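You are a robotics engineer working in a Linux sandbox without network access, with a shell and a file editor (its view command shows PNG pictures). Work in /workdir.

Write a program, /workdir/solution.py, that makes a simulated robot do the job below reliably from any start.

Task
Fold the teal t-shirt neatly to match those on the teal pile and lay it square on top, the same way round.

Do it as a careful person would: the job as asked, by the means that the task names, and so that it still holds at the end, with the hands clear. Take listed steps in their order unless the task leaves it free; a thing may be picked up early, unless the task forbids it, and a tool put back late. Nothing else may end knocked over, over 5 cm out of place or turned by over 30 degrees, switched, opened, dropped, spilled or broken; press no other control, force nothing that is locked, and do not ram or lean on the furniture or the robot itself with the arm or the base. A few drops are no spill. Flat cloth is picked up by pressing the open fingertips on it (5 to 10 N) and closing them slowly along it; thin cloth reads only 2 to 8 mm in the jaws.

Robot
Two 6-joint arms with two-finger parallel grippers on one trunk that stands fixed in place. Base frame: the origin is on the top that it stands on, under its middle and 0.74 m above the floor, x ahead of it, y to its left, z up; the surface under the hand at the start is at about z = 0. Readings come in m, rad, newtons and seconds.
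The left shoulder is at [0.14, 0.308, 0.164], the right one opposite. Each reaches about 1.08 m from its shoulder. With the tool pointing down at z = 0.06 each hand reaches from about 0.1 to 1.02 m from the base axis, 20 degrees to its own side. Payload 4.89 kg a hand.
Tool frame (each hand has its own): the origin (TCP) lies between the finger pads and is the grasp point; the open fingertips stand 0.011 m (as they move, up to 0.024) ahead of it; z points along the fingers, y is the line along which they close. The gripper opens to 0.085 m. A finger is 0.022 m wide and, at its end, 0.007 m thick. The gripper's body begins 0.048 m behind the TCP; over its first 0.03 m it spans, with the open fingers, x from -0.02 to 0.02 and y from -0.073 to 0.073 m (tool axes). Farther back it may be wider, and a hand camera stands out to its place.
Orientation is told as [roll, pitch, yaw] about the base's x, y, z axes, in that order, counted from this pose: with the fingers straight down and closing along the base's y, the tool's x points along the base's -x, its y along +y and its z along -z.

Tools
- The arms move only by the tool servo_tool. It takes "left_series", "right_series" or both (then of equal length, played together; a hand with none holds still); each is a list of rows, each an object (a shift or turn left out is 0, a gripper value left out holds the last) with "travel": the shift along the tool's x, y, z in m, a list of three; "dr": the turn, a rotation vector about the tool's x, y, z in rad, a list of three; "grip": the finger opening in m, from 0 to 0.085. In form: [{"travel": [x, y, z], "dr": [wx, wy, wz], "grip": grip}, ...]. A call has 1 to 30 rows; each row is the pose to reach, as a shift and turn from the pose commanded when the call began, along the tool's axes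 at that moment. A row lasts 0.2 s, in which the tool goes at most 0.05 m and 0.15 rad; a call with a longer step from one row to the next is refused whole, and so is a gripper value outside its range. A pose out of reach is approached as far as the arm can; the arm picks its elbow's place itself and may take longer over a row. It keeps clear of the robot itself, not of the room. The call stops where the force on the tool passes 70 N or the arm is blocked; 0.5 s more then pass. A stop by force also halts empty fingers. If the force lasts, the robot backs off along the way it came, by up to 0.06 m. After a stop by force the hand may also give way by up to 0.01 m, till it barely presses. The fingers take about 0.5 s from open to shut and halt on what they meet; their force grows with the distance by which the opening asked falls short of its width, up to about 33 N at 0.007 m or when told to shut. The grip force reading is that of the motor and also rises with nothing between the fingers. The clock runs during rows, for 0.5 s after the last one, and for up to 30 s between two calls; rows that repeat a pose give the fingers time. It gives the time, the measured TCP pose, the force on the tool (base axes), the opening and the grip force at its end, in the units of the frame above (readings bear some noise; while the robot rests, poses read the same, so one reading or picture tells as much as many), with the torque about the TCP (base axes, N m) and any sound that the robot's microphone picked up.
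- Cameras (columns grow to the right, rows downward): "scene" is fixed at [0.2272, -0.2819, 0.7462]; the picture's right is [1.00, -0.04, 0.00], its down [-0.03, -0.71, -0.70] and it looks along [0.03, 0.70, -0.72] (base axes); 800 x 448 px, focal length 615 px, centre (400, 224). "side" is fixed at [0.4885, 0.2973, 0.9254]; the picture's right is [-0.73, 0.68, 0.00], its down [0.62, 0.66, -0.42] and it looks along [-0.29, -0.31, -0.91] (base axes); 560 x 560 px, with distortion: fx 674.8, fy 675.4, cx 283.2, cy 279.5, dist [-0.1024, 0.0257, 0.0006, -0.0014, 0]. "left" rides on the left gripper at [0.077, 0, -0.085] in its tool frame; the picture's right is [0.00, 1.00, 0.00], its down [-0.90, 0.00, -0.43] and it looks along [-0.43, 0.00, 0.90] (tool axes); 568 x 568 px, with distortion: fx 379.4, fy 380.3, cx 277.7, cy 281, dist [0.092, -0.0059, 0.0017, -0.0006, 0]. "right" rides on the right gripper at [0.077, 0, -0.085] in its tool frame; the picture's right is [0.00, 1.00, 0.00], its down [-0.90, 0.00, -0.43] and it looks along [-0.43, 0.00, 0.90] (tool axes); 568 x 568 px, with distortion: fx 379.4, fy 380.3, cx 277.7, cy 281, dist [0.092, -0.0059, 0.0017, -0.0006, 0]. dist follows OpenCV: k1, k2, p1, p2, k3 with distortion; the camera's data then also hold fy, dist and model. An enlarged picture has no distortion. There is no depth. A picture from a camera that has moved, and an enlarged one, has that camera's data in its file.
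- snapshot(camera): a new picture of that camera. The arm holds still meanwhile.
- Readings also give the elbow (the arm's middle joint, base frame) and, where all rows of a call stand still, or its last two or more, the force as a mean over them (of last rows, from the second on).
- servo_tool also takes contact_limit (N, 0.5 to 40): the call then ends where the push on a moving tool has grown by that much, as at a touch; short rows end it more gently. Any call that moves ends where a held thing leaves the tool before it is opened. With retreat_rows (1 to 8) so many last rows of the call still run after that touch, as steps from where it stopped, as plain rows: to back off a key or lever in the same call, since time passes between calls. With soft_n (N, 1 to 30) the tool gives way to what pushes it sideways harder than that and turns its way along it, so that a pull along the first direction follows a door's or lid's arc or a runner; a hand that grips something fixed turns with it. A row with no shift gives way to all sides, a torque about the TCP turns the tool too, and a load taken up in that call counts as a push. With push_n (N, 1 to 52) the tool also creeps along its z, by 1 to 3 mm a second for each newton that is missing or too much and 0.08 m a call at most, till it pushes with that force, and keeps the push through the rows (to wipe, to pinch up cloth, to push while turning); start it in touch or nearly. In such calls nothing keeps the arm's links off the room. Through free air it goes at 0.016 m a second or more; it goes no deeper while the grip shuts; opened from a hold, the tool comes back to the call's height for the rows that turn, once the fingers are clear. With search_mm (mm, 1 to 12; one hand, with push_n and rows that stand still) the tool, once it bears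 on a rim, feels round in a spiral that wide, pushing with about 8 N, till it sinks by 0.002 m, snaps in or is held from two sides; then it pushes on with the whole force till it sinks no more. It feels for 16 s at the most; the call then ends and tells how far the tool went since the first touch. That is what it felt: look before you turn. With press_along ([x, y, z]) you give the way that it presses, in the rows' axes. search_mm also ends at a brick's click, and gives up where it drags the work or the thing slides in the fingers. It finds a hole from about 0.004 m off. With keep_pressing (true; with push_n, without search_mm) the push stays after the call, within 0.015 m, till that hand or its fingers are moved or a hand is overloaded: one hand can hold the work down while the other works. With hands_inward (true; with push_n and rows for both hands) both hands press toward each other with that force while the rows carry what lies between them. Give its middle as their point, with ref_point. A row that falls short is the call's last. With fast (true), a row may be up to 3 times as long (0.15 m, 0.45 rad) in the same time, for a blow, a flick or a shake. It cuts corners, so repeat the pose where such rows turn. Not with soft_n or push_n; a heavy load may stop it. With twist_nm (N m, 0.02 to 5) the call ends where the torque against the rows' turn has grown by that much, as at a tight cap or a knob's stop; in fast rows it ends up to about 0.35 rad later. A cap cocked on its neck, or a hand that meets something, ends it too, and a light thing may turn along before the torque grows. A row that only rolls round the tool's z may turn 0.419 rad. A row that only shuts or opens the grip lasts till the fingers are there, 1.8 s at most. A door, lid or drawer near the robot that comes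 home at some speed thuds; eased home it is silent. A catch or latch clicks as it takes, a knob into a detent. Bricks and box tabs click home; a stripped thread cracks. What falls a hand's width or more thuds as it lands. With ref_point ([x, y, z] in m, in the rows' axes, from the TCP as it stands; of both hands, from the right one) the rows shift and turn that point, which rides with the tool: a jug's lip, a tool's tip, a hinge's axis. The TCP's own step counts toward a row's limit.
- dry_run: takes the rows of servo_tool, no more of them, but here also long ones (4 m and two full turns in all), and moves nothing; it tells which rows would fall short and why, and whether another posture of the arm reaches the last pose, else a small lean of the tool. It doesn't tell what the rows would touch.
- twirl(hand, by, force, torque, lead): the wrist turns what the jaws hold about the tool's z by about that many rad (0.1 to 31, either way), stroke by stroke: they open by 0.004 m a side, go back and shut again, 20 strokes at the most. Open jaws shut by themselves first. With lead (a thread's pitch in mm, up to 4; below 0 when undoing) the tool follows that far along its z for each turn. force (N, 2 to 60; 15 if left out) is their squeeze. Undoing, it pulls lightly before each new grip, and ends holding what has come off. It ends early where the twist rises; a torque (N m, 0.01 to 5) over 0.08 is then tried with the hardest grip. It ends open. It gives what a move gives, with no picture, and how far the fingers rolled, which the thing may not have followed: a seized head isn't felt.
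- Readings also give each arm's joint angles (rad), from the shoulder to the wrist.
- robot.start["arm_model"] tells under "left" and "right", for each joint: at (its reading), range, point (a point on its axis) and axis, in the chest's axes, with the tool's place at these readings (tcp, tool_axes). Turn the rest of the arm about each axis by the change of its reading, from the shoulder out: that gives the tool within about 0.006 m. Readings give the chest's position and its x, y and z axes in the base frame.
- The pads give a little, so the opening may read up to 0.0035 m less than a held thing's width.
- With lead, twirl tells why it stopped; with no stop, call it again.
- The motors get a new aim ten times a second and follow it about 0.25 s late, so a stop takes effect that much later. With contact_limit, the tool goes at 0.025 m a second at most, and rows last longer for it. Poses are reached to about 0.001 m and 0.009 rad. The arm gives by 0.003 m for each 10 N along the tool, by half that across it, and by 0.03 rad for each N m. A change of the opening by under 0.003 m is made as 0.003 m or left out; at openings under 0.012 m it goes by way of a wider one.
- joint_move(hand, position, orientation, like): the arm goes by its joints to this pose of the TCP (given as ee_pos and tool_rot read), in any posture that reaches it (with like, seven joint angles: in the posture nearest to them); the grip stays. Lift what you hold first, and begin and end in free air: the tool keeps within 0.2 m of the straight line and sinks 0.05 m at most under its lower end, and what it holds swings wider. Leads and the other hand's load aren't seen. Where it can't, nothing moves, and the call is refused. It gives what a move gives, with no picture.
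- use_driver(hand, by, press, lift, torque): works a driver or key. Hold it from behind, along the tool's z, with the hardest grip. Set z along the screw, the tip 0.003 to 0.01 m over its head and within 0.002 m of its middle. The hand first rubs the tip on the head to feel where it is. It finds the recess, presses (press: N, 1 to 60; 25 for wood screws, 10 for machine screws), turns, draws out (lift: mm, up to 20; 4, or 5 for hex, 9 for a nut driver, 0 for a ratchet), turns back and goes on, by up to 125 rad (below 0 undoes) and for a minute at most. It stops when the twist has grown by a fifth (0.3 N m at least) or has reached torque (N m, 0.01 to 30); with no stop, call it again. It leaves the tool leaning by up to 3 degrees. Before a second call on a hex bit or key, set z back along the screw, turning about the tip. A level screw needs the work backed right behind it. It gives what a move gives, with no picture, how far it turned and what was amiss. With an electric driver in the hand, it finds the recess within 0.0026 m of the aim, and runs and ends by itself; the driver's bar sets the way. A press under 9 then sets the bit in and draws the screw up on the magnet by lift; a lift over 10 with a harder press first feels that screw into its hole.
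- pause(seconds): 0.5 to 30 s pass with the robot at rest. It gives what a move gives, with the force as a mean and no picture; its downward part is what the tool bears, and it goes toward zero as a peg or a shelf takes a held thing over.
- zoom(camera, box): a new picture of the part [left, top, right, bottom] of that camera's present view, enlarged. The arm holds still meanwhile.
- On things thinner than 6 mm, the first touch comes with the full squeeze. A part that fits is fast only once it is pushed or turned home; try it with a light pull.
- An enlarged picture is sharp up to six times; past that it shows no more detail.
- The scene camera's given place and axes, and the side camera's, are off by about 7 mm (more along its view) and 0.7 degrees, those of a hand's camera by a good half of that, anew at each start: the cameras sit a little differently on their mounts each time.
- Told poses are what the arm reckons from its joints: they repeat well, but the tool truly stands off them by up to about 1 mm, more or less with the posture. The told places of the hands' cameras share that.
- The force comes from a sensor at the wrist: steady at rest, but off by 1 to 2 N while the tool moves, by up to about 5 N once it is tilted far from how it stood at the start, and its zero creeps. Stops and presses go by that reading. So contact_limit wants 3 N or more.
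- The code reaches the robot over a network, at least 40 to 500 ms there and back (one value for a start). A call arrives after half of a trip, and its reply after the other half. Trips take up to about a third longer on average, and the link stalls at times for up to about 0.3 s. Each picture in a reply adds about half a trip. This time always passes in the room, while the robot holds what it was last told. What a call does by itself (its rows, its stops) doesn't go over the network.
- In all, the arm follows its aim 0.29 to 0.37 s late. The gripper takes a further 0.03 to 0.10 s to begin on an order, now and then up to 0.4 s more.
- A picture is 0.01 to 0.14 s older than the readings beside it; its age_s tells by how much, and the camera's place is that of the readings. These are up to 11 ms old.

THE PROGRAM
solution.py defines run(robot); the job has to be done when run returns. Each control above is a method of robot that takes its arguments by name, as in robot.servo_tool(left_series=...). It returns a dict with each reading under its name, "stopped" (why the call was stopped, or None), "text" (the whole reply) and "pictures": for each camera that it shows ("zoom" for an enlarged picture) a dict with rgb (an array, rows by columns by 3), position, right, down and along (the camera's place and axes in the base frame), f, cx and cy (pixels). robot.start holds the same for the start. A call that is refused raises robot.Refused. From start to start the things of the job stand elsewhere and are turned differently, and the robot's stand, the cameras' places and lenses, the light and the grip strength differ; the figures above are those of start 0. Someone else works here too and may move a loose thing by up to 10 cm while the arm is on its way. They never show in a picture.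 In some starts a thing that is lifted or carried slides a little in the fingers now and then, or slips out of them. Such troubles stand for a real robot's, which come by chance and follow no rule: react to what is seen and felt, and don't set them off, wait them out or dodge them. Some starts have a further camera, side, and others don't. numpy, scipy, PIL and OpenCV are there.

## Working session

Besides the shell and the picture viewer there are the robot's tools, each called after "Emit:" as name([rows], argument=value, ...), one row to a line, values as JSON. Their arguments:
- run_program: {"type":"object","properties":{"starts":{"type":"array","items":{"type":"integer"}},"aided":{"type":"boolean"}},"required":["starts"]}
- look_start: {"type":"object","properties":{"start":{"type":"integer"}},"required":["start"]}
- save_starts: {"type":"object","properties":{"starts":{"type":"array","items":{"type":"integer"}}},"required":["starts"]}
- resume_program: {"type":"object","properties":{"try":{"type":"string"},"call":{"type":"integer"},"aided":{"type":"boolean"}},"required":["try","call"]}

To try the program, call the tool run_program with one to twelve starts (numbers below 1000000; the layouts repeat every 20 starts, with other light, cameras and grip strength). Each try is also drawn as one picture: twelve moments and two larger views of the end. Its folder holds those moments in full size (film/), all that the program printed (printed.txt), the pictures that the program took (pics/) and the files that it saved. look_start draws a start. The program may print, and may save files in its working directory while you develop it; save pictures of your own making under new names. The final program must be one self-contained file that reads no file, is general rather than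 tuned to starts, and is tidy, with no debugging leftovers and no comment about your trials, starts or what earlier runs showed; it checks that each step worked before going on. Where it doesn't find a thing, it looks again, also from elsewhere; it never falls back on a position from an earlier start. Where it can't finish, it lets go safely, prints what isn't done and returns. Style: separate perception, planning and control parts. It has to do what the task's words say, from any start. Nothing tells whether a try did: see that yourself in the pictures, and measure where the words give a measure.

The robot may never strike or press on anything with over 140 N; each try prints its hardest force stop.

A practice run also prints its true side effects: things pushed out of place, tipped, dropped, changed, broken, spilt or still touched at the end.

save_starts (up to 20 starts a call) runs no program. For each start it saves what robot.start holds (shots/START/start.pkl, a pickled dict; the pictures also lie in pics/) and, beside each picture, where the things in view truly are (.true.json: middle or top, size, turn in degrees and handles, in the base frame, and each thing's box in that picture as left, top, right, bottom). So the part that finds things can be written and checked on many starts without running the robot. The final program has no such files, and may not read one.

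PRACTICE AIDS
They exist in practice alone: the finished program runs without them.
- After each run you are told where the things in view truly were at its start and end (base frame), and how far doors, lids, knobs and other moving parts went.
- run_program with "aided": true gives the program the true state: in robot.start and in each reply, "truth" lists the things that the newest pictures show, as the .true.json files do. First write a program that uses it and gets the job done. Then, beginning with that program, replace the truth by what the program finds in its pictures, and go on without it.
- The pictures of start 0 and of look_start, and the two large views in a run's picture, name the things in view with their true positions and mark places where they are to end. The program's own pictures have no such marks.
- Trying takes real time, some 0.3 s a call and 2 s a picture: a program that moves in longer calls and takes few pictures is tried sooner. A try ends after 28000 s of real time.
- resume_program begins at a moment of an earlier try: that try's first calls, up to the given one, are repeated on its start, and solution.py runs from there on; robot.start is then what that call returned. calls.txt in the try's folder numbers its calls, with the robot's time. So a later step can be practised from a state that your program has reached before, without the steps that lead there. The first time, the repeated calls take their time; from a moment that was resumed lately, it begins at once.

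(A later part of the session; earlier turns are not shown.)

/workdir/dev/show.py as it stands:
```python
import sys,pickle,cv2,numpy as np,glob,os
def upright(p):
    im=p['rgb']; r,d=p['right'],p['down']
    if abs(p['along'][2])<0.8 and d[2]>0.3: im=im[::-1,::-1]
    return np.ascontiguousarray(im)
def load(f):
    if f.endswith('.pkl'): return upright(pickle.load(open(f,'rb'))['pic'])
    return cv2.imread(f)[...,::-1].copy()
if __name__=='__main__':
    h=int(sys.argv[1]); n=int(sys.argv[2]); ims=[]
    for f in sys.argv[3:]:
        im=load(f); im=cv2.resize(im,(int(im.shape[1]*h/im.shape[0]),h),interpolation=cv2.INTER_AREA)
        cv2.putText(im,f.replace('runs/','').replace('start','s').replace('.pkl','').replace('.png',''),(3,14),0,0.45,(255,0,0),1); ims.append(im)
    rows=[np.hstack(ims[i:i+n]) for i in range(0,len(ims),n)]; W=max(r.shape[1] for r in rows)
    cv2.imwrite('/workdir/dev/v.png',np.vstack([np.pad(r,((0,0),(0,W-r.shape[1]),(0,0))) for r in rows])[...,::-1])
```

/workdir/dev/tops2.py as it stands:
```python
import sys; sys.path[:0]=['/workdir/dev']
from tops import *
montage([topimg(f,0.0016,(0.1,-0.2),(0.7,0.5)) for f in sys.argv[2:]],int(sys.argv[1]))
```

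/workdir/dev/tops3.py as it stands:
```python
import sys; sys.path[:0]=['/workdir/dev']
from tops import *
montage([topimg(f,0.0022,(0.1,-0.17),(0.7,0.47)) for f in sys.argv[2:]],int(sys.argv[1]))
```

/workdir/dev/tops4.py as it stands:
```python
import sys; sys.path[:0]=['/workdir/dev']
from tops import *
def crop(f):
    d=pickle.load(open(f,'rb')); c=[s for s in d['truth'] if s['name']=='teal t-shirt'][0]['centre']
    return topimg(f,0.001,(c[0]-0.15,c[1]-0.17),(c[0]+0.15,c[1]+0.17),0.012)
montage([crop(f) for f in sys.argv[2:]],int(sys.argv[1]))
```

Emit:
run_program(starts=[21,22,23,25,27,28,30,31,35,37,38,39], aided=true)

```text
start 21: the program ran to its end; ended at 138 s after 81 calls; force stops 0; side effects: none; picture: runs/011_start21/film.png
truly, at the start (base frame, m): teal t-shirt middle [0.298, 0.238, 0.026], its own corners (two of the hem, then the upper outer ends) [[0.24, 0.224, 0.006], [0.273, 0.266, 0.002], [0.302, 0.204, 0.001], [0.317, 0.383, 0.007]], the middle of its top edge [0.343, 0.27, 0.002], 21% lying open; folded teal t-shirt middle [0.285, -0.275, 0.031], turned -70.0 degrees
truly, at the end (base frame, m): teal t-shirt middle [0.288, -0.28, 0.055], its own corners (two of the hem, then the upper outer ends) [[0.377, -0.186, 0.056], [0.382, -0.275, 0.047], [0.304, -0.288, 0.057], [0.333, -0.292, 0.046]], the middle of its top edge [0.391, -0.231, 0.05], 28% lying open; folded teal t-shirt middle [0.285, -0.275, 0.031], turned -70.0 degrees; folded teal t-shirt middle [0.298, -0.274, 0.01], turned -72.0 degrees

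start 22: the program ran to its end; ended at 152 s after 78 calls; force stops 0; side effects: none; picture: runs/011_start22/film.png
truly, at the start (base frame, m): teal t-shirt middle [0.361, 0.224, 0.026], its own corners (two of the hem, then the upper outer ends) [[0.306, 0.203, 0.006], [0.334, 0.249, 0.002], [0.37, 0.19, 0.001], [0.365, 0.37, 0.007]], the middle of its top edge [0.403, 0.261, 0.002], 20% lying open; folded teal t-shirt middle [0.359, -0.25, 0.031], turned -118.0 degrees; folded teal t-shirt middle [0.364, -0.257, 0.01], turned -121.0 degrees
truly, at the end (base frame, m): teal t-shirt middle [0.352, -0.247, 0.053], its own corners (two of the hem, then the upper outer ends) [[0.483, -0.256, 0.059], [0.424, -0.334, 0.047], [0.383, -0.224, 0.057], [0.346, -0.286, 0.046]], the middle of its top edge [0.458, -0.297, 0.059], 28% lying open; folded teal t-shirt middle [0.359, -0.25, 0.031], turned -118.0 degrees; folded teal t-shirt middle [0.364, -0.257, 0.01], turned -121.0 degrees

start 23: the program ran to its end; ended at 18 s after 20 calls; force stops 0; side effects: none; picture: runs/011_start23/film.png
truly, at the start (base frame, m): teal t-shirt middle [0.242, 0.289, 0.026], its own corners (two of the hem, then the upper outer ends) [[0.183, 0.288, 0.006], [0.225, 0.322, 0.002], [0.239, 0.254, 0.001], [0.295, 0.425, 0.007]], the middle of its top edge [0.294, 0.31, 0.002], 21% lying open
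truly, at the end (base frame, m): teal t-shirt middle [0.242, 0.289, 0.026], its own corners (two of the hem, then the upper outer ends) [[0.183, 0.288, 0.006], [0.225, 0.322, 0.002], [0.239, 0.254, 0.001], [0.295, 0.425, 0.007]], the middle of its top edge [0.294, 0.31, 0.002], 21% lying open
abort too many setbacks

start 25: the program ran to its end; ended at 150 s after 81 calls; force stops 0; side effects: none; picture: runs/011_start25/film.png
truly, at the start (base frame, m): teal t-shirt middle [0.272, 0.06, 0.026], its own corners (two of the hem, then the upper outer ends) [[0.214, 0.048, 0.006], [0.248, 0.089, 0.002], [0.276, 0.026, 0.001], [0.298, 0.204, 0.007]], the middle of its top edge [0.319, 0.091, 0.002], 20% lying open
truly, at the end (base frame, m): teal t-shirt middle [0.327, -0.412, 0.058], its own corners (two of the hem, then the upper outer ends) [[0.433, -0.361, 0.067], [0.425, -0.441, 0.061], [0.363, -0.444, 0.069], [0.36, -0.451, 0.052]], the middle of its top edge [0.423, -0.4, 0.063], 24% lying open; folded teal t-shirt middle [0.302, -0.407, 0.031], turned -94.0 degrees; folded teal t-shirt middle [0.311, -0.42, 0.01], turned -97.0 degrees

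start 27: the program ran to its end; ended at 143 s after 80 calls; force stops 0; side effects: none; picture: runs/011_start27/film.png
truly, at the start (base frame, m): teal t-shirt middle [0.272, 0.033, 0.026], its own corners (two of the hem, then the upper outer ends) [[0.213, 0.025, 0.006], [0.25, 0.063, 0.002], [0.273, -0.002, 0.001], [0.307, 0.175, 0.007]], the middle of its top edge [0.32, 0.06, 0.002], 21% lying open; folded teal t-shirt middle [0.317, -0.326, 0.031], turned -72.0 degrees; folded teal t-shirt middle [0.33, -0.323, 0.01], turned -75.0 degrees
truly, at the end (base frame, m): teal t-shirt middle [0.312, -0.3, 0.066], its own corners (two of the hem, then the upper outer ends) [[0.373, -0.26, 0.05], [0.401, -0.342, 0.054], [0.294, -0.361, 0.063], [0.398, -0.314, 0.049]], the middle of its top edge [0.352, -0.332, 0.075], 21% lying open; folded teal t-shirt middle [0.317, -0.326, 0.031], turned -72.0 degrees; folded teal t-shirt middle [0.33, -0.323, 0.01], turned -75.0 degrees

start 28: the program ran to its end; ended at 177 s after 93 calls; force stops 0; side effects: none; picture: runs/011_start28/film.png
truly, at the start (base frame, m): teal t-shirt middle [0.292, 0.252, 0.026], its own corners (two of the hem, then the upper outer ends) [[0.25, 0.211, 0.006], [0.257, 0.264, 0.002], [0.314, 0.225, 0.001], [0.238, 0.388, 0.007]], the middle of its top edge [0.316, 0.303, 0.002], 21% lying open
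truly, at the end (base frame, m): teal t-shirt middle [0.217, -0.178, 0.054], its own corners (two of the hem, then the upper outer ends) [[0.34, -0.151, 0.056], [0.321, -0.243, 0.057], [0.212, -0.181, 0.058], [0.241, -0.206, 0.047]], the middle of its top edge [0.322, -0.201, 0.052], 29% lying open; folded teal t-shirt middle [0.222, -0.179, 0.031], turned -100.0 degrees; folded teal t-shirt middle [0.23, -0.195, 0.01], turned -102.0 degrees
abort out of time

start 30: the program ran to its end; ended at 152 s after 82 calls; force stops 0; side effects: none; picture: runs/011_start30/film.png
truly, at the start (base frame, m): teal t-shirt middle [0.27, 0.218, 0.026], its own corners (two of the hem, then the upper outer ends) [[0.218, 0.188, 0.006], [0.238, 0.238, 0.002], [0.284, 0.186, 0.001], [0.249, 0.362, 0.007]], the middle of its top edge [0.304, 0.261, 0.002], 20% lying open
truly, at the end (base frame, m): teal t-shirt middle [0.209, -0.144, 0.056], its own corners (two of the hem, then the upper outer ends) [[0.332, -0.08, 0.06], [0.317, -0.189, 0.071], [0.257, -0.144, 0.057], [0.221, -0.179, 0.05]], the middle of its top edge [0.312, -0.115, 0.061], 29% lying open; folded teal t-shirt middle [0.213, -0.148, 0.031], turned -86.0 degrees; folded teal t-shirt middle [0.23, -0.149, 0.01], turned -87.0 degrees

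start 31: the program ran to its end; ended at 140 s after 78 calls; force stops 0; side effects: none; picture: runs/011_start31/film.png
truly, at the start (base frame, m): teal t-shirt middle [0.302, 0.189, 0.026], its own corners (two of the hem, then the upper outer ends) [[0.26, 0.145, 0.006], [0.266, 0.199, 0.002], [0.324, 0.162, 0.001], [0.241, 0.322, 0.007]], the middle of its top edge [0.323, 0.24, 0.002], 21% lying open; folded teal t-shirt middle [0.292, -0.238, 0.031], turned -99.0 degrees; folded teal t-shirt middle [0.3, -0.254, 0.01], turned -102.0 degrees
truly, at the end (base frame, m): teal t-shirt middle [0.295, -0.239, 0.057], its own corners (two of the hem, then the upper outer ends) [[0.4, -0.203, 0.05], [0.379, -0.293, 0.059], [0.296, -0.237, 0.056], [0.343, -0.277, 0.058]], the middle of its top edge [0.385, -0.261, 0.056], 27% lying open; folded teal t-shirt middle [0.292, -0.238, 0.031], turned -99.0 degrees; folded teal t-shirt middle [0.3, -0.254, 0.01], turned -102.0 degrees

start 35: the program ran to its end; ended at 169 s after 82 calls; force stops 0; side effects: club tee is still touched; picture: runs/011_start35/film.png
truly, at the start (base frame, m): teal t-shirt middle [0.361, 0.245, 0.026], its own corners (two of the hem, then the upper outer ends) [[0.312, 0.211, 0.006], [0.328, 0.263, 0.002], [0.378, 0.214, 0.001], [0.33, 0.388, 0.007]], the middle of its top edge [0.393, 0.291, 0.002], 20% lying open
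truly, at the end (base frame, m): teal t-shirt middle [0.122, -0.234, 0.152], its own corners (two of the hem, then the upper outer ends) [[0.084, -0.173, 0.224], [0.104, -0.293, 0.253], [0.114, -0.212, 0.18], [0.134, -0.268, 0.213]], the middle of its top edge [0.08, -0.229, 0.225], 10% lying open; folded teal t-shirt middle [0.185, -0.202, 0.031], turned -68.0 degrees; folded teal t-shirt middle [0.198, -0.202, 0.01], turned -71.0 degrees
abort too many setbacks

start 37: the program ran to its end; ended at 137 s after 78 calls; force stops 0; side effects: none; picture: runs/011_start37/film.png
truly, at the start (base frame, m): teal t-shirt middle [0.294, 0.248, 0.026], its own corners (two of the hem, then the upper outer ends) [[0.236, 0.235, 0.006], [0.27, 0.277, 0.002], [0.298, 0.214, 0.001], [0.318, 0.392, 0.007]], the middle of its top edge [0.34, 0.279, 0.002], 21% lying open; folded teal t-shirt middle [0.22, -0.141, 0.031], turned -107.0 degrees; folded teal t-shirt middle [0.227, -0.152, 0.01], turned -109.0 degrees
truly, at the end (base frame, m): teal t-shirt middle [0.22, -0.146, 0.055], its own corners (two of the hem, then the upper outer ends) [[0.332, -0.116, 0.052], [0.318, -0.223, 0.055], [0.244, -0.231, 0.06], [0.265, -0.184, 0.052]], the middle of its top edge [0.323, -0.176, 0.048], 28% lying open; folded teal t-shirt middle [0.22, -0.141, 0.031], turned -107.0 degrees; folded teal t-shirt middle [0.227, -0.152, 0.01], turned -109.0 degrees

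start 38: the program ran to its end; ended at 142 s after 74 calls; force stops 0; side effects: none; picture: runs/011_start38/film.png
truly, at the start (base frame, m): teal t-shirt middle [0.268, 0.044, 0.026], its own corners (two of the hem, then the upper outer ends) [[0.212, 0.023, 0.006], [0.241, 0.069, 0.002], [0.277, 0.01, 0.001], [0.273, 0.19, 0.007]], the middle of its top edge [0.31, 0.08, 0.002], 20% lying open
truly, at the end (base frame, m): teal t-shirt middle [0.41, -0.411, 0.057], its own corners (two of the hem, then the upper outer ends) [[0.491, -0.3, 0.055], [0.507, -0.392, 0.052], [0.391, -0.436, 0.059], [0.462, -0.408, 0.048]], the middle of its top edge [0.496, -0.367, 0.051], 28% lying open; folded teal t-shirt middle [0.422, -0.403, 0.031], turned -62.0 degrees; folded teal t-shirt middle [0.435, -0.405, 0.01], turned -65.0 degrees

start 39: the program ran to its end; ended at 156 s after 78 calls; force stops 0; side effects: none; picture: runs/011_start39/film.png
truly, at the start (base frame, m): teal t-shirt middle [0.365, 0.271, 0.026], its own corners (two of the hem, then the upper outer ends) [[0.306, 0.27, 0.006], [0.348, 0.304, 0.002], [0.362, 0.236, 0.001], [0.418, 0.407, 0.007]], the middle of its top edge [0.417, 0.291, 0.002], 20% lying open; folded teal t-shirt middle [0.267, -0.168, 0.031], turned -83.0 degrees; folded teal t-shirt middle [0.281, -0.17, 0.01], turned -86.0 degrees
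truly, at the end (base frame, m): teal t-shirt middle [0.263, -0.169, 0.056], its own corners (two of the hem, then the upper outer ends) [[0.373, -0.096, 0.052], [0.369, -0.202, 0.05], [0.265, -0.155, 0.058], [0.305, -0.201, 0.054]], the middle of its top edge [0.367, -0.161, 0.057], 26% lying open; folded teal t-shirt middle [0.267, -0.168, 0.031], turned -83.0 degrees; folded teal t-shirt middle [0.281, -0.17, 0.01], turned -86.0 degrees
```

```bash
cd /workdir
python dev/piled.py 5 runs/011_start*/*piled.pkl; tail -8 runs/011_start23/log.txt | cut -c1-250;  tail -14 runs/011_start35/log.txt | cut -c1-250
```

```text
[16 dry_r] 1s every row is in reach
[17 servo] 5s n17 sim 6.9 t=17.9 l [0.001,0.84,0.462] [-0.0,-1.2,1.8] F[-1.4,2.0,0.1] o0.0851 r [0.265,0.396,0.13] [-0.1,-1.2,1.1] F[-0.3,1.2,2.3] o0.0499
[18 snaps] 4s near {centre: [0.242,0.289,0.026],top_z: 0.08,own_corners: [[0.183,0.288,0.006],[0.225,0.322,0.002],[0.239,0.254,0.001],[0.295,0.425,0.007]],lies_open: 0.21,neck: [0.294,0.31,0.002]}
  # mismatch right 0.79
  # SETBACK the shirt has moved
ABORT too many setbacks
[19 snaps] 2s fail {centre: [0.242,0.289,0.026],top_z: 0.08,own_corners: [[0.183,0.288,0.006],[0.225,0.322,0.002],[0.239,0.254,0.001],[0.295,0.425,0.007]],lies_open: 0.21,neck: [0.294,0.31,0.002]}
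[20 snaps] 2s fail {centre: [0.242,0.289,0.026],top_z: 0.08,own_corners: [[0.183,0.288,0.006],[0.225,0.322,0.002],[0.239,0.254,0.001],[0.295,0.425,0.007]],lies_open: 0.21,neck: [0.294,0.31,0.002]}
[73 snaps] 2s near {centre: [0.484,0.01,0.013],top_z: 0.046,own_corners: [[0.422,-0.095,0.012],[0.526,-0.103,0.023],[0.466,-0.011,0.013],[0.523,-0.044,0.016]],lies_open: 0.28,neck: [0.469,-0.114,0.002]}
  # mismatch right 0.0
[74 servo] 10s n4 sim 3.2 t=154.6 l [0.394,-0.085,0.025] [0.1,-0.3,-0.1] F[0.2,0.2,0.8] o0.0732 r [0.557,-0.099,0.022] [0.1,0.2,-0.1] F[-0.9,0.5,0.6] o0.0728
[75 servo] 45s n11 sim 3.2 t=157.8 l [0.395,-0.055,0.031] [0.3,-0.3,-0.1] F[-1.1,-1.6,7.6] o0.0084 r [0.562,-0.068,0.03] [0.3,0.2,-0.1] F[-2.3,-1.0,6.1] o0.0076
[76 servo] 50s n10 sim 3.1 t=160.9 l [0.405,0.096,0.234] [0.0,-0.3,-0.1] F[1.0,0.7,-0.3] o0.0076 r [0.575,0.081,0.235] [0.0,0.2,-0.1] F[-1.1,0.7,-0.8] o0.0076
[77 snaps] 7s lifted {centre: [0.49,0.091,0.136],top_z: 0.249,own_corners: [[0.429,0.086,0.227],[0.547,0.069,0.24],[0.471,0.088,0.16],[0.533,0.099,0.191]],lies_open: 0.07,neck: [0.482,0.074,0.21]}
[78 snaps] 9s lifted {centre: [0.49,0.092,0.135],top_z: 0.249,own_corners: [[0.429,0.086,0.227],[0.546,0.069,0.24],[0.471,0.089,0.159],[0.532,0.1,0.19]],lies_open: 0.07,neck: [0.482,0.074,0.21]}
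[79 servo] 58s n15 sim 5.4 t=166.3 l [0.064,-0.155,0.254] [-0.4,-0.3,-1.2] F[1.9,-0.5,0.4] o0.0076 r [0.12,-0.311,0.253] [-0.4,0.0,-1.2] F[4.9,1.9,3.8] o0.0076
[80 servo] 18s n10 sim 1.3 t=167.6 l [0.086,-0.148,0.229] [-0.4,-0.3,-1.2] F[1.1,-1.2,0.4] o0.0076 r [0.126,-0.309,0.246] [-0.4,0.0,-1.2] F[1.0,0.5,4.7] o0.0072
     !! right hand out of reach, approached as far as the arm can: row 1 (row 1: the arm would meet the robot's body; short by 0.024 m and 0.0 rad)
  # SETBACK left hand fell short
ABORT too many setbacks
[81 snaps] 7s fail {centre: [0.122,-0.234,0.152],top_z: 0.258,own_corners: [[0.084,-0.173,0.224],[0.104,-0.293,0.253],[0.114,-0.212,0.18],[0.134,-0.268,0.213]],lies_open: 0.1,neck: [0.08,-0.23,0.225]}
[82 snaps] 8s fail {centre: [0.122,-0.234,0.152],top_z: 0.258,own_corners: [[0.083,-0.173,0.224],[0.104,-0.293,0.253],[0.114,-0.212,0.18],[0.134,-0.268,0.213]],lies_open: 0.1,neck: [0.08,-0.23,0.226]}
```

View /workdir/dev/v.png

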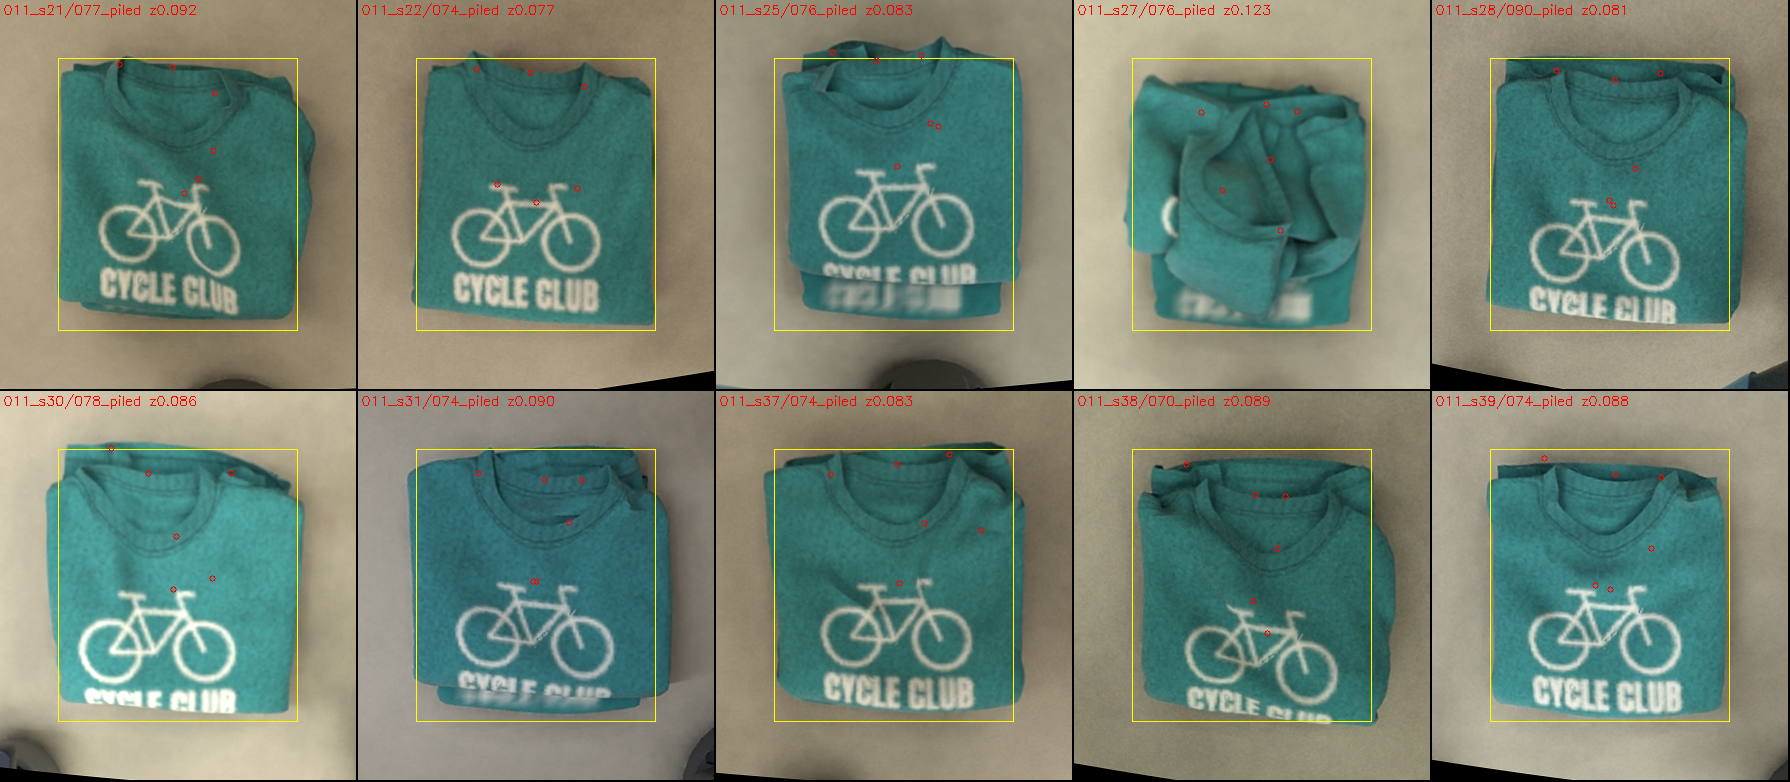

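```bash
cd /workdir; python dev/tops2.py 4 runs/011_start*/*shirt1.pkl; cp dev/v.png dev/m0.png; python dev/tops3.py 6 runs/011_start*/*shirt2.pkl; cp dev/v.png dev/m1.png; python dev/tops4.py 6 runs/011_start*/*shirt3.pkl; for k in 21 22 25 27 28 30 31 35 37 38 39; do echo "== $(head -1 runs/011_start$k/log.txt | cut -c7-190)"; grep -h "^crease\|# unpleat\|# strip\|# packet\|# box [23]\|!! [^S]" runs/011_start$k/log.txt | cut -c1-130 | tr '\n' ' '; grep "plan lay" runs/011_start$k/log.txt | tail -2 | cut -c11-70| tr '\n' ' '; echo; done
```

```text
== 21 {'setbacks': 0, 'tmax': 175, 'lax': 2.0, 'c_sleeve': (0.195, 0.09), 'CS': (0.065, 0.002, 8), 'c_brush': 0.05, 'D': (0.04, 0.004, 0), 'E': (0.05, 0.004, 8), 'hem_in': 0.027} 00:28:19
crease [ 0.007  0.01   0.004 -0.043  0.054]   # unpleat [0.065, -0.001] width 0.212   # box 2 [0.473, 0.107] 1.481 0.91 [0.226, 0.469] True   # strip [0.477, 0.106] 1.459 0.215 [0.104, 0.225] [-0.102, 0.237]   # box 3 [0.464, -0.002] 1.473 0.917 [0.224, 0.248] True   # packet [0.465, -0.002] 1.453 0.218  cost 23 margin 0.033 [0, 0.055, 0] cpu 6.2  cost 102 margin -0.001 [0.0, (0.4, 0.45), 1, 0] cpu 14.3 
== 22 {'setbacks': 0, 'tmax': 175, 'lax': 2.0, 'c_sleeve': (0.225, 0.108), 'CS': (0.05, 0.002, 8), 'spread': -0.01, 'E': (0.05, 0.004, 8), 'hem_in': 0.027} 00:27:43
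crease [ 0.012  0.011 -0.014 -0.013  0.016]   # unpleat [0.026, -0.007] width 0.212   # box 2 [0.505, 0.111] 1.551 0.925 [0.216, 0.477] True   # strip [0.503, 0.111] 1.558 0.209 [0.101, 0.233] [-0.098, 0.238]   # box 3 [0.502, 0.0] 1.571 0.919 [0.216, 0.248] True   # packet [0.501, 0.0] 1.542 0.212  cost 22 margin 0.033 [0, 0.055, 0] cpu 6.0  cost 47 margin 0.019 [0.0, (0.4, 0.45), 1, 1] cpu 13.8 
== 25 {'setbacks': 0, 'tmax': 175, 'lax': 2.0, 'c_sleeve': (0.18, 0.08), 'CS': (0.05, 0.002, 8), 'c_skew': -0.25, 'c_brush': 0.05} 00:27:41
crease [ 0.007 -0.    -0.018 -0.027  0.026]   # unpleat [0.014, -0.026] width 0.208   # box 2 [0.464, 0.11] 1.571 0.915 [0.208, 0.468] True   # strip [0.464, 0.11] 1.589 0.2 [0.098, 0.225] [-0.095, 0.228]   # box 3 [0.463, 0.0] 1.571 0.92 [0.21, 0.244] True   # packet [0.465, -0.0] 1.553 0.205  cost 24 margin 0.026 [0, 0.055, 0] cpu 5.8  cost 256 margin -0.007 [0.045, (0.4, 0.45), 1, 1] cpu 20.0 
== 27 {'setbacks': 0, 'tmax': 175, 'lax': 2.0} 00:28:19
crease [ 0.02  -0.019  0.018 -0.089  0.066]   # unpleat [0.037, -0.009] width 0.2   # box 2 [0.48, 0.12] 1.39 0.841 [0.224, 0.458] True   # strip [0.483, 0.119] 1.358 0.203 [0.103, 0.206] [-0.094, 0.229]   # box 3 [0.453, -0.005] 1.571 0.867 [0.23, 0.234] True   # packet [0.447, -0.005] 1.524 0.219  cost 23 margin 0.034 [0, 0.055, 0] cpu 6.8  cost 111 margin 0.000 [0.0, (0.7, 0.45), 1, 0] cpu 15.5 
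== 28 {'setbacks': 0, 'tmax': 175, 'lax': 2.0, 'spread': -0.012, 'c_lead': 0.015, 'hem_spread': 0.004, 'E': (0.04, 0.004, 9)} 00:27:42
crease [ 0.009 -0.002  0.007 -0.032  0.039]   # unpleat [0.02, -0.003] width 0.207   # box 2 [0.502, 0.102] 1.522 0.904 [0.222, 0.478] True   # strip [0.504, 0.102] 1.517 0.213 [0.102, 0.227] [-0.099, 0.237]   # box 3 [0.496, -0.012] 1.536 0.918 [0.222, 0.244] True   # packet [0.496, -0.012] 1.511 0.22  cost 174 margin 0.003 [0.0, (0.7, 0.45), 1, 1] cpu 21.0  cost 176 margin 0.002 [0.03, (0.4, 0.45), 1, 1] cpu 21.0 
== 30 {'setbacks': 0, 'tmax': 175, 'lax': 2.0, 'D': (0.04, 0.004, 0), 'hem_spread': 0.004, 'E': (0.04, 0.004, 9)} 00:28:18
crease [ 0.005  0.023 -0.    -0.036  0.039]   # unpleat [0.049, -0.018] width 0.217   # box 2 [0.446, 0.19] 1.495 0.866 [0.229, 0.465] True   # strip [0.445, 0.19] 1.498 0.207 [0.102, 0.229] [-0.101, 0.227]   # box 3 [0.431, 0.075] 1.571 0.883 [0.23, 0.238] True   # packet [0.435, 0.075] 1.519 0.22  cost 46 margin 0.019 [0, 0.055, 0] cpu 8.6  cost 64 margin 0.009 [0.0, (0.4, 0.45), 1, 1] cpu 16.7 
== 31 {'setbacks': 0, 'tmax': 175, 'lax': 2.0, 'c_sleeve': (0.195, 0.09), 'CS': (0.065, 0.002, 8), 'c_brush': 0.05, 'corner_in': 0.045, 'F': (0.063, 0.007, 8), 'hem_short': 0.05} 00:27:45
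crease [ 0.011 -0.002  0.009 -0.055  0.055]   # unpleat [0.054, -0.002] width 0.207   # box 2 [0.485, 0.112] 1.418 0.883 [0.23, 0.472] True   # strip [0.486, 0.112] 1.42 0.213 [0.107, 0.212] [-0.099, 0.236]   # box 3 [0.468, -0.001] 1.416 0.923 [0.228, 0.24] True   # packet [0.468, -0.001] 1.432 0.224  cost 23 margin 0.033 [0, 0.055, 0] cpu 6.0  cost 104 margin 0.002 [0.0, (0.4, 0.45), 1, 1] cpu 13.9 
== 35 {'setbacks': 0, 'tmax': 175, 'lax': 2.0, 'spread': 0.004, 'drag': 0.075, 'D': (0.04, 0.004, 0)} 00:27:45
crease [ 0.006  0.009  0.004 -0.04   0.044]   # unpleat [0.039, -0.011] width 0.211   # box 2 [0.489, 0.112] 1.513 0.89 [0.224, 0.467] True   # strip [0.496, 0.111] 1.488 0.208 [0.103, 0.224] [-0.101, 0.235]   # box 3 [0.482, 0.001] 1.517 0.899 [0.222, 0.245] True   # packet [0.484, 0.001] 1.485 0.214      !! right hand out of reach, approached as far as the arm can: row 1 (row 1: the arm would meet the robot's body; short by 0.0  cost 22 margin 0.027 [0, 0.075, 0] cpu 7.1  cost 103 margin 0.000 [0.0, (0.4, 0.45), 1, 1] cpu 15.0 
== 37 {'setbacks': 0, 'tmax': 175, 'lax': 2.0, 'c_sleeve': (0.18, 0.08), 'CS': (0.05, 0.002, 8), 'c_skew': -0.25, 'c_brush': 0.05, 'hem_spread': 0.004, 'E': (0.04, 0.004, 9), 'low': 0.026
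crease [ 0.009 -0.007  0.011 -0.041  0.045]   # unpleat [0.019, -0.004] width 0.205   # box 2 [0.509, 0.138] 1.571 0.887 [0.238, 0.468] True   # strip [0.516, 0.138] 1.539 0.221 [0.104, 0.221] [-0.107, 0.236]   # box 3 [0.509, 0.026] 1.571 0.908 [0.238, 0.244] True   # packet [0.511, 0.026] 1.554 0.229  cost 22 margin 0.025 [0, 0.055, 0] cpu 6.1  cost 77 margin 0.012 [0.0, (0.4, 0.45), 1, 1] cpu 14.2 
== 38 {'setbacks': 0, 'tmax': 175, 'lax': 2.0, 'spread': -0.012, 'c_lead': 0.015, 'D': (0.04, 0.004, 0), 'corner_in': 0.045, 'F': (0.063, 0.007, 8), 'hem_short': 0.05} 00:27:43
crease [ 0.008 -0.005  0.    -0.054  0.05 ]   # unpleat [0.039, -0.012] width 0.206   # box 2 [0.503, 0.11] 1.509 0.873 [0.23, 0.463] True   # strip [0.509, 0.109] 1.478 0.211 [0.101, 0.223] [-0.102, 0.232]   # box 3 [0.494, -0.002] 1.558 0.879 [0.226, 0.241] True   # packet [0.497, -0.002] 1.494 0.216  cost 22 margin 0.033 [0, 0.055, 0] cpu 6.0  cost 45 margin 0.021 [0.0, (0.4, 0.45), 1, 1] cpu 14.1 
== 39 {'setbacks': 0, 'tmax': 175, 'lax': 2.0, 'spread': 0.004, 'drag': 0.075, 'E': (0.05, 0.004, 8), 'hem_in': 0.027, 'low': 0.026, 'ahead': 0.018, 'f_brush': 0.05} 00:28:15
crease [ 0.008 -0.001 -0.005 -0.036  0.039]   # unpleat [0.03, -0.015] width 0.208   # box 2 [0.499, 0.175] 1.467 0.891 [0.221, 0.475] True   # strip [0.497, 0.175] 1.5 0.209 [0.103, 0.222] [-0.097, 0.234]   # box 3 [0.486, 0.061] 1.486 0.921 [0.218, 0.248] True   # packet [0.487, 0.061] 1.492 0.214  cost 23 margin 0.024 [0, 0.075, 0] cpu 6.3  cost 48 margin 0.019 [0.0, (0.4, 0.45), 1, 1] cpu 14.3 
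```

View /workdir/dev/m0.png

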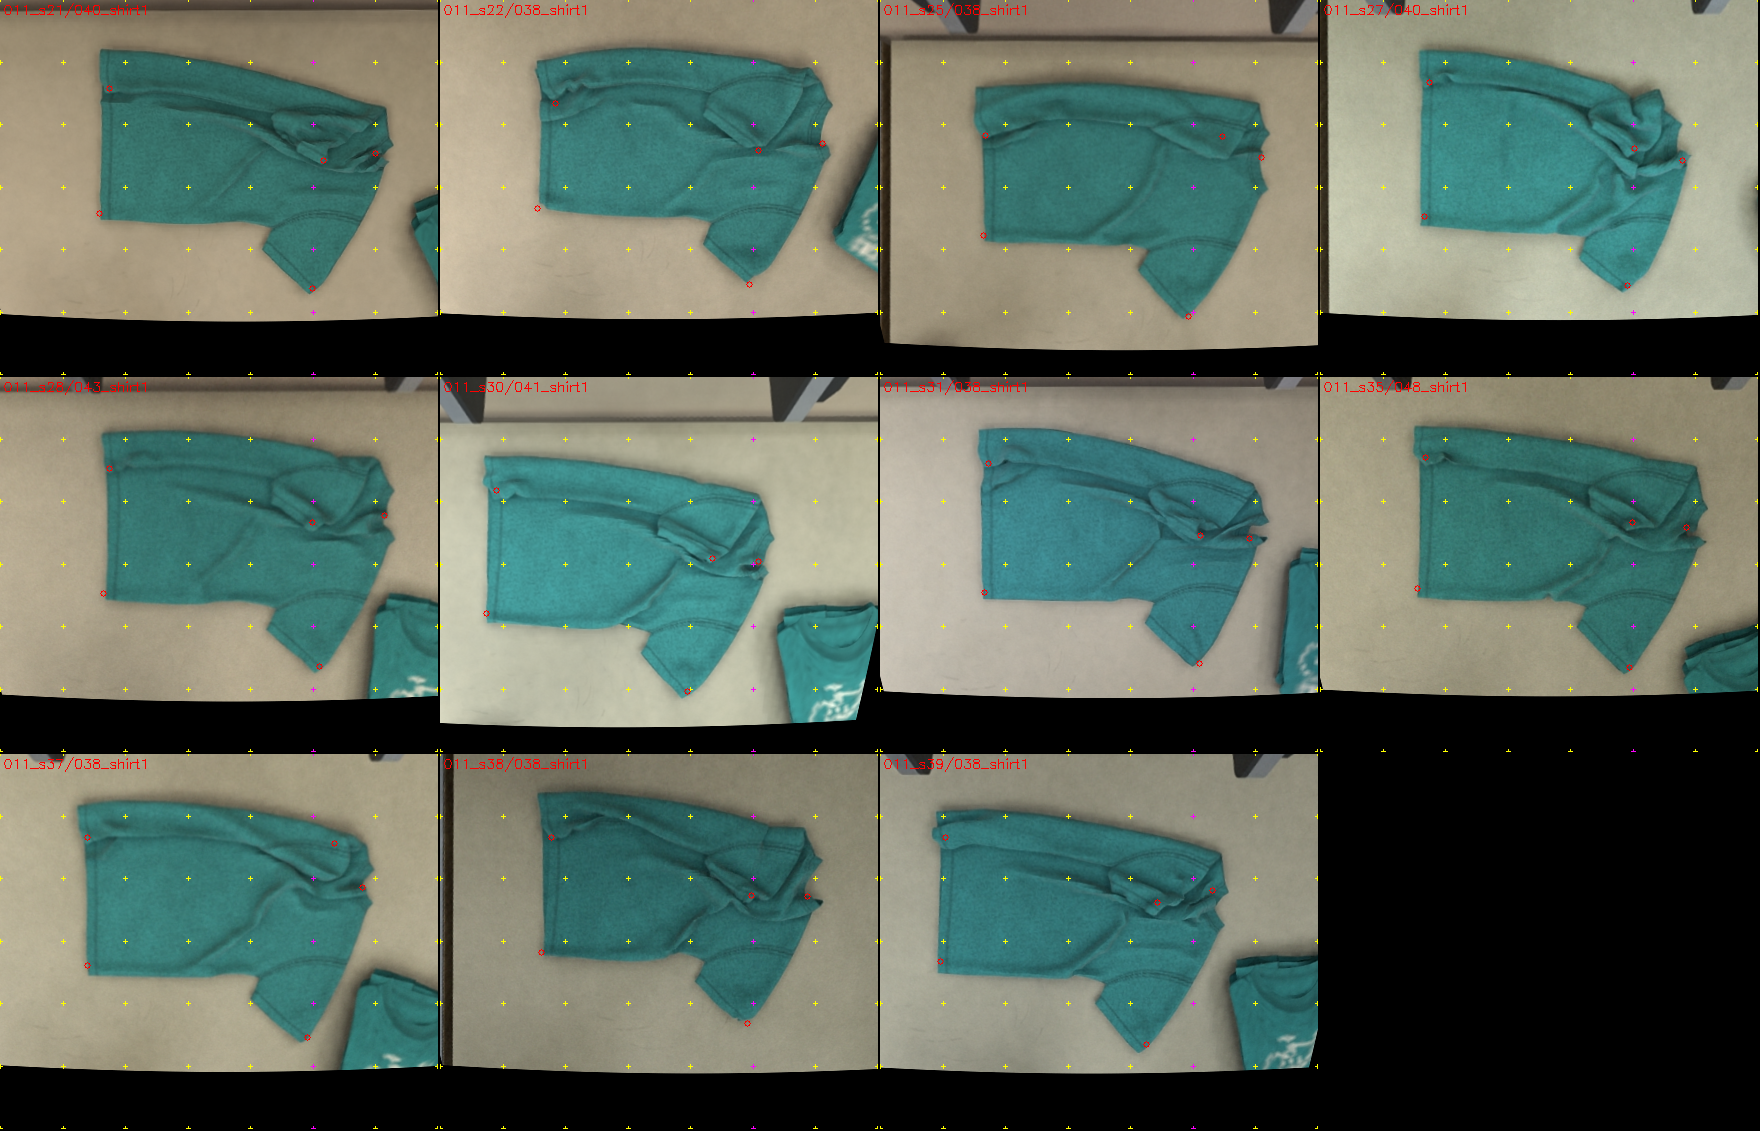

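View /workdir/dev/m1.png

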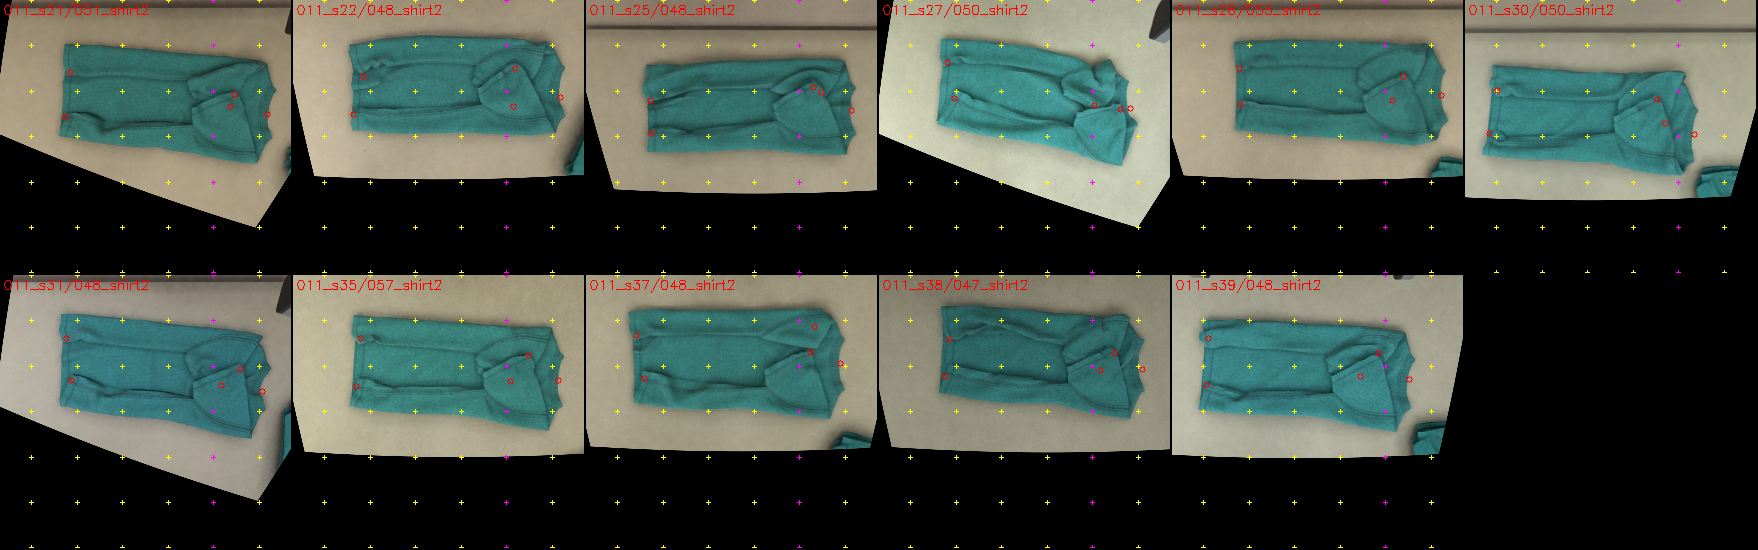

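View /workdir/dev/v.png

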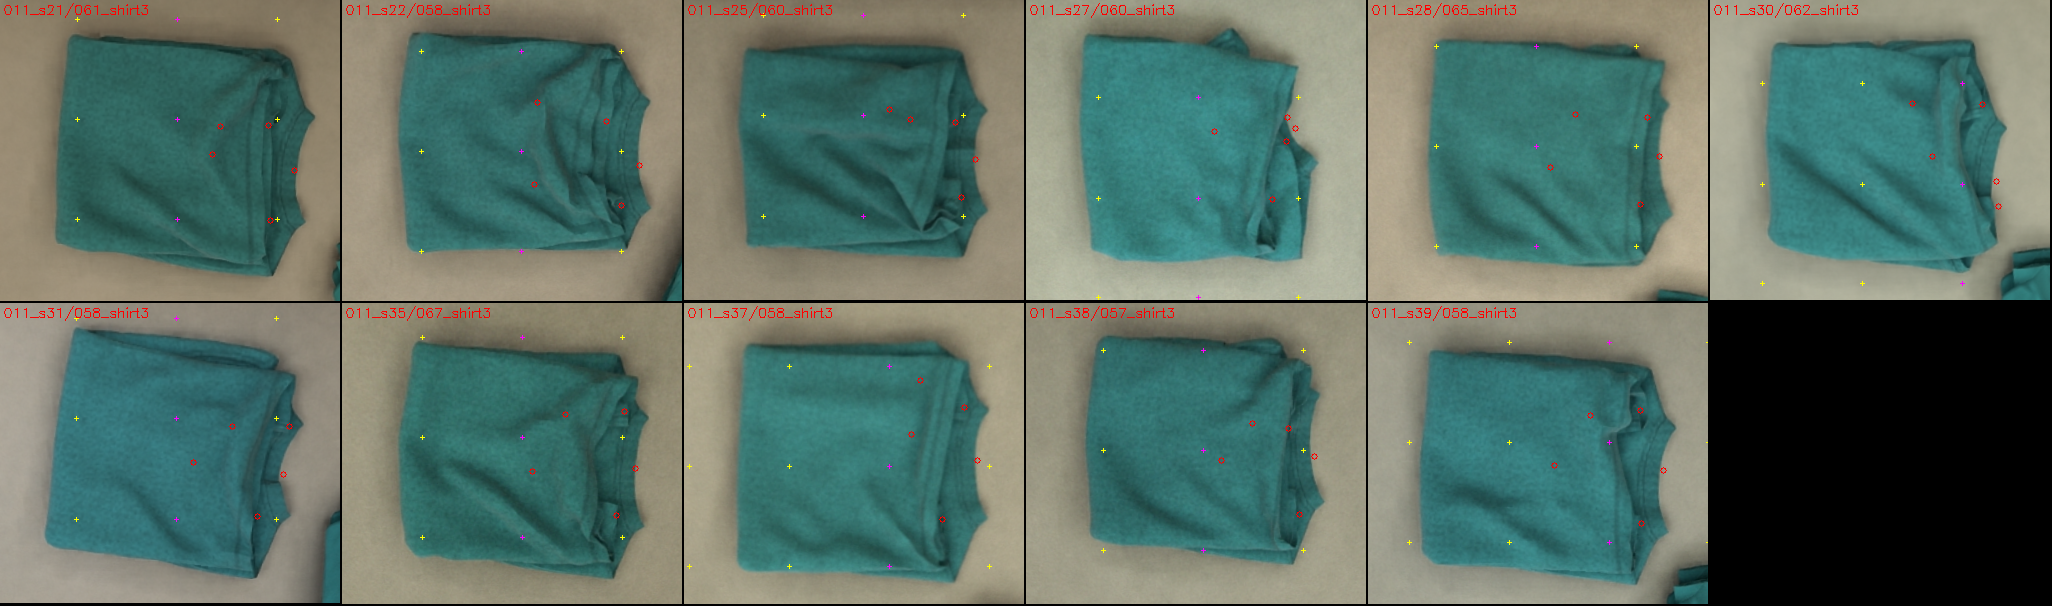

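```bash
cd /workdir; python dev/show.py 380 5 $(for k in 21 22 25 27 30 31 37 38 39; do ls runs/011_start$k/*oblique.pkl | head -1; done) runs/011_start27/*lifted.pkl runs/011_start22/*lifted.pkl runs/011_start35/*lifted.pkl; grep -A16 "# packet" runs/011_start27/log.txt | cut -c1-260; cat runs/011_start27/calls.txt | tail -15; ls runs/011_start27/film
```

```text
  # packet [0.447, -0.005] 1.524 0.219
  plan lay cost 111 margin 0.000 [0.0, (0.7, 0.45), 1, 0] cpu 15.5
      why left 48-49/67 [0.21, -0.27, 0.24, -0.7, -0.1, -1.28, 0.0] room 0.079 slack 0.52 wall 0.262 between 0.001 (9,1) [0.95, 0.5, 1.31, 1.63, 0.89, -0.44]
[61 dry_r] 1s every row is in reach
[62 dry_r] 1s every row is in reach
[63 dry_r] 1s every row is in reach
[64 servo] 3s n14 sim 5.0 t=119.6 l [0.366,-0.088,0.126] [0.1,0.0,-0.0] F[0.2,0.2,0.2] o0.0736 r [0.525,-0.095,0.127] [-0.1,-0.3,3.1] F[0.1,-0.4,-1.0] o0.0749
[65 snaps] 1s near {centre: [0.448,0.002,0.016],top_z: 0.045,own_corners: [[0.399,-0.075,0.015],[0.481,-0.09,0.012],[0.467,-0.017,0.021],[0.457,-0.089,0.014]],lies_open: 0.27,neck: [0.47,-0.098,0.002]}
  # mismatch left 0.0
[66 snaps] 1s near {centre: [0.448,0.002,0.016],top_z: 0.045,own_corners: [[0.399,-0.075,0.015],[0.481,-0.09,0.012],[0.467,-0.017,0.021],[0.457,-0.089,0.014]],lies_open: 0.27,neck: [0.47,-0.098,0.002]}
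  # mismatch right 0.0
[67 servo] 12s n4 sim 1.9 t=121.5 l [0.364,-0.088,0.022] [0.1,-0.1,-0.0] F[0.4,-0.1,1.9] o0.074 r [0.523,-0.095,0.021] [-0.1,-0.2,3.1] F[-0.4,1.0,1.5] o0.0749
[68 servo] 61s n11 sim 3.7 t=125.2 l [0.364,-0.058,0.03] [0.3,-0.1,-0.1] F[-0.3,-1.4,6.5] o0.0092 r [0.527,-0.064,0.028] [-0.3,-0.2,3.1] F[-0.1,-0.7,3.5] o0.0043
[69 servo] 38s n10 sim 2.8 t=128.0 l [0.368,0.084,0.221] [0.0,-0.1,-0.0] F[0.1,-0.5,-0.6] o0.0088 r [0.536,0.075,0.224] [-0.0,-0.2,3.1] F[-0.2,-0.1,-0.8] o0.004
[70 snaps] 2s lifted {centre: [0.45,0.082,0.112],top_z: 0.233,own_corners: [[0.404,0.084,0.208],[0.497,0.06,0.215],[0.477,0.087,0.038],[0.462,0.072,0.218]],lies_open: 0.1,neck: [0.481,0.063,0.202]}
[71 snaps] 3s lifted {centre: [0.449,0.084,0.112],top_z: 0.233,own_corners: [[0.404,0.084,0.208],[0.497,0.06,0.215],[0.477,0.09,0.038],[0.462,0.072,0.218]],lies_open: 0.1,neck: [0.481,0.063,0.202]}
[72 servo] 37s n15 sim 4.0 t=132.0 l [0.208,-0.274,0.235] [-0.7,-0.1,-1.3] F[-0.1,0.3,0.2] o0.0088 r [0.252,-0.431,0.238] [0.7,-0.1,1.9] F[0.6,-0.5,-0.4] o0.004
66 119.9 s snapshot
67 121.5 s servo_tool
68 125.2 s servo_tool
69 128.0 s servo_tool
70 128.1 s snapshot
71 128.2 s snapshot
72 132.0 s servo_tool
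73 134.7 s servo_tool
74 136.8 s servo_tool
75 138.9 s servo_tool
76 139.0 s snapshot
77 141.1 s servo_tool
78 141.2 s snapshot
79 142.9 s servo_tool
80 143.0 s snapshot
00_0s.png
01_11s.png
02_27s.png
03_33s.png
04_48s.png
05_61s.png
06_72s.png
07_89s.png
08_110s.png
09_116s.png
10_132s.png
11_143s.png
```

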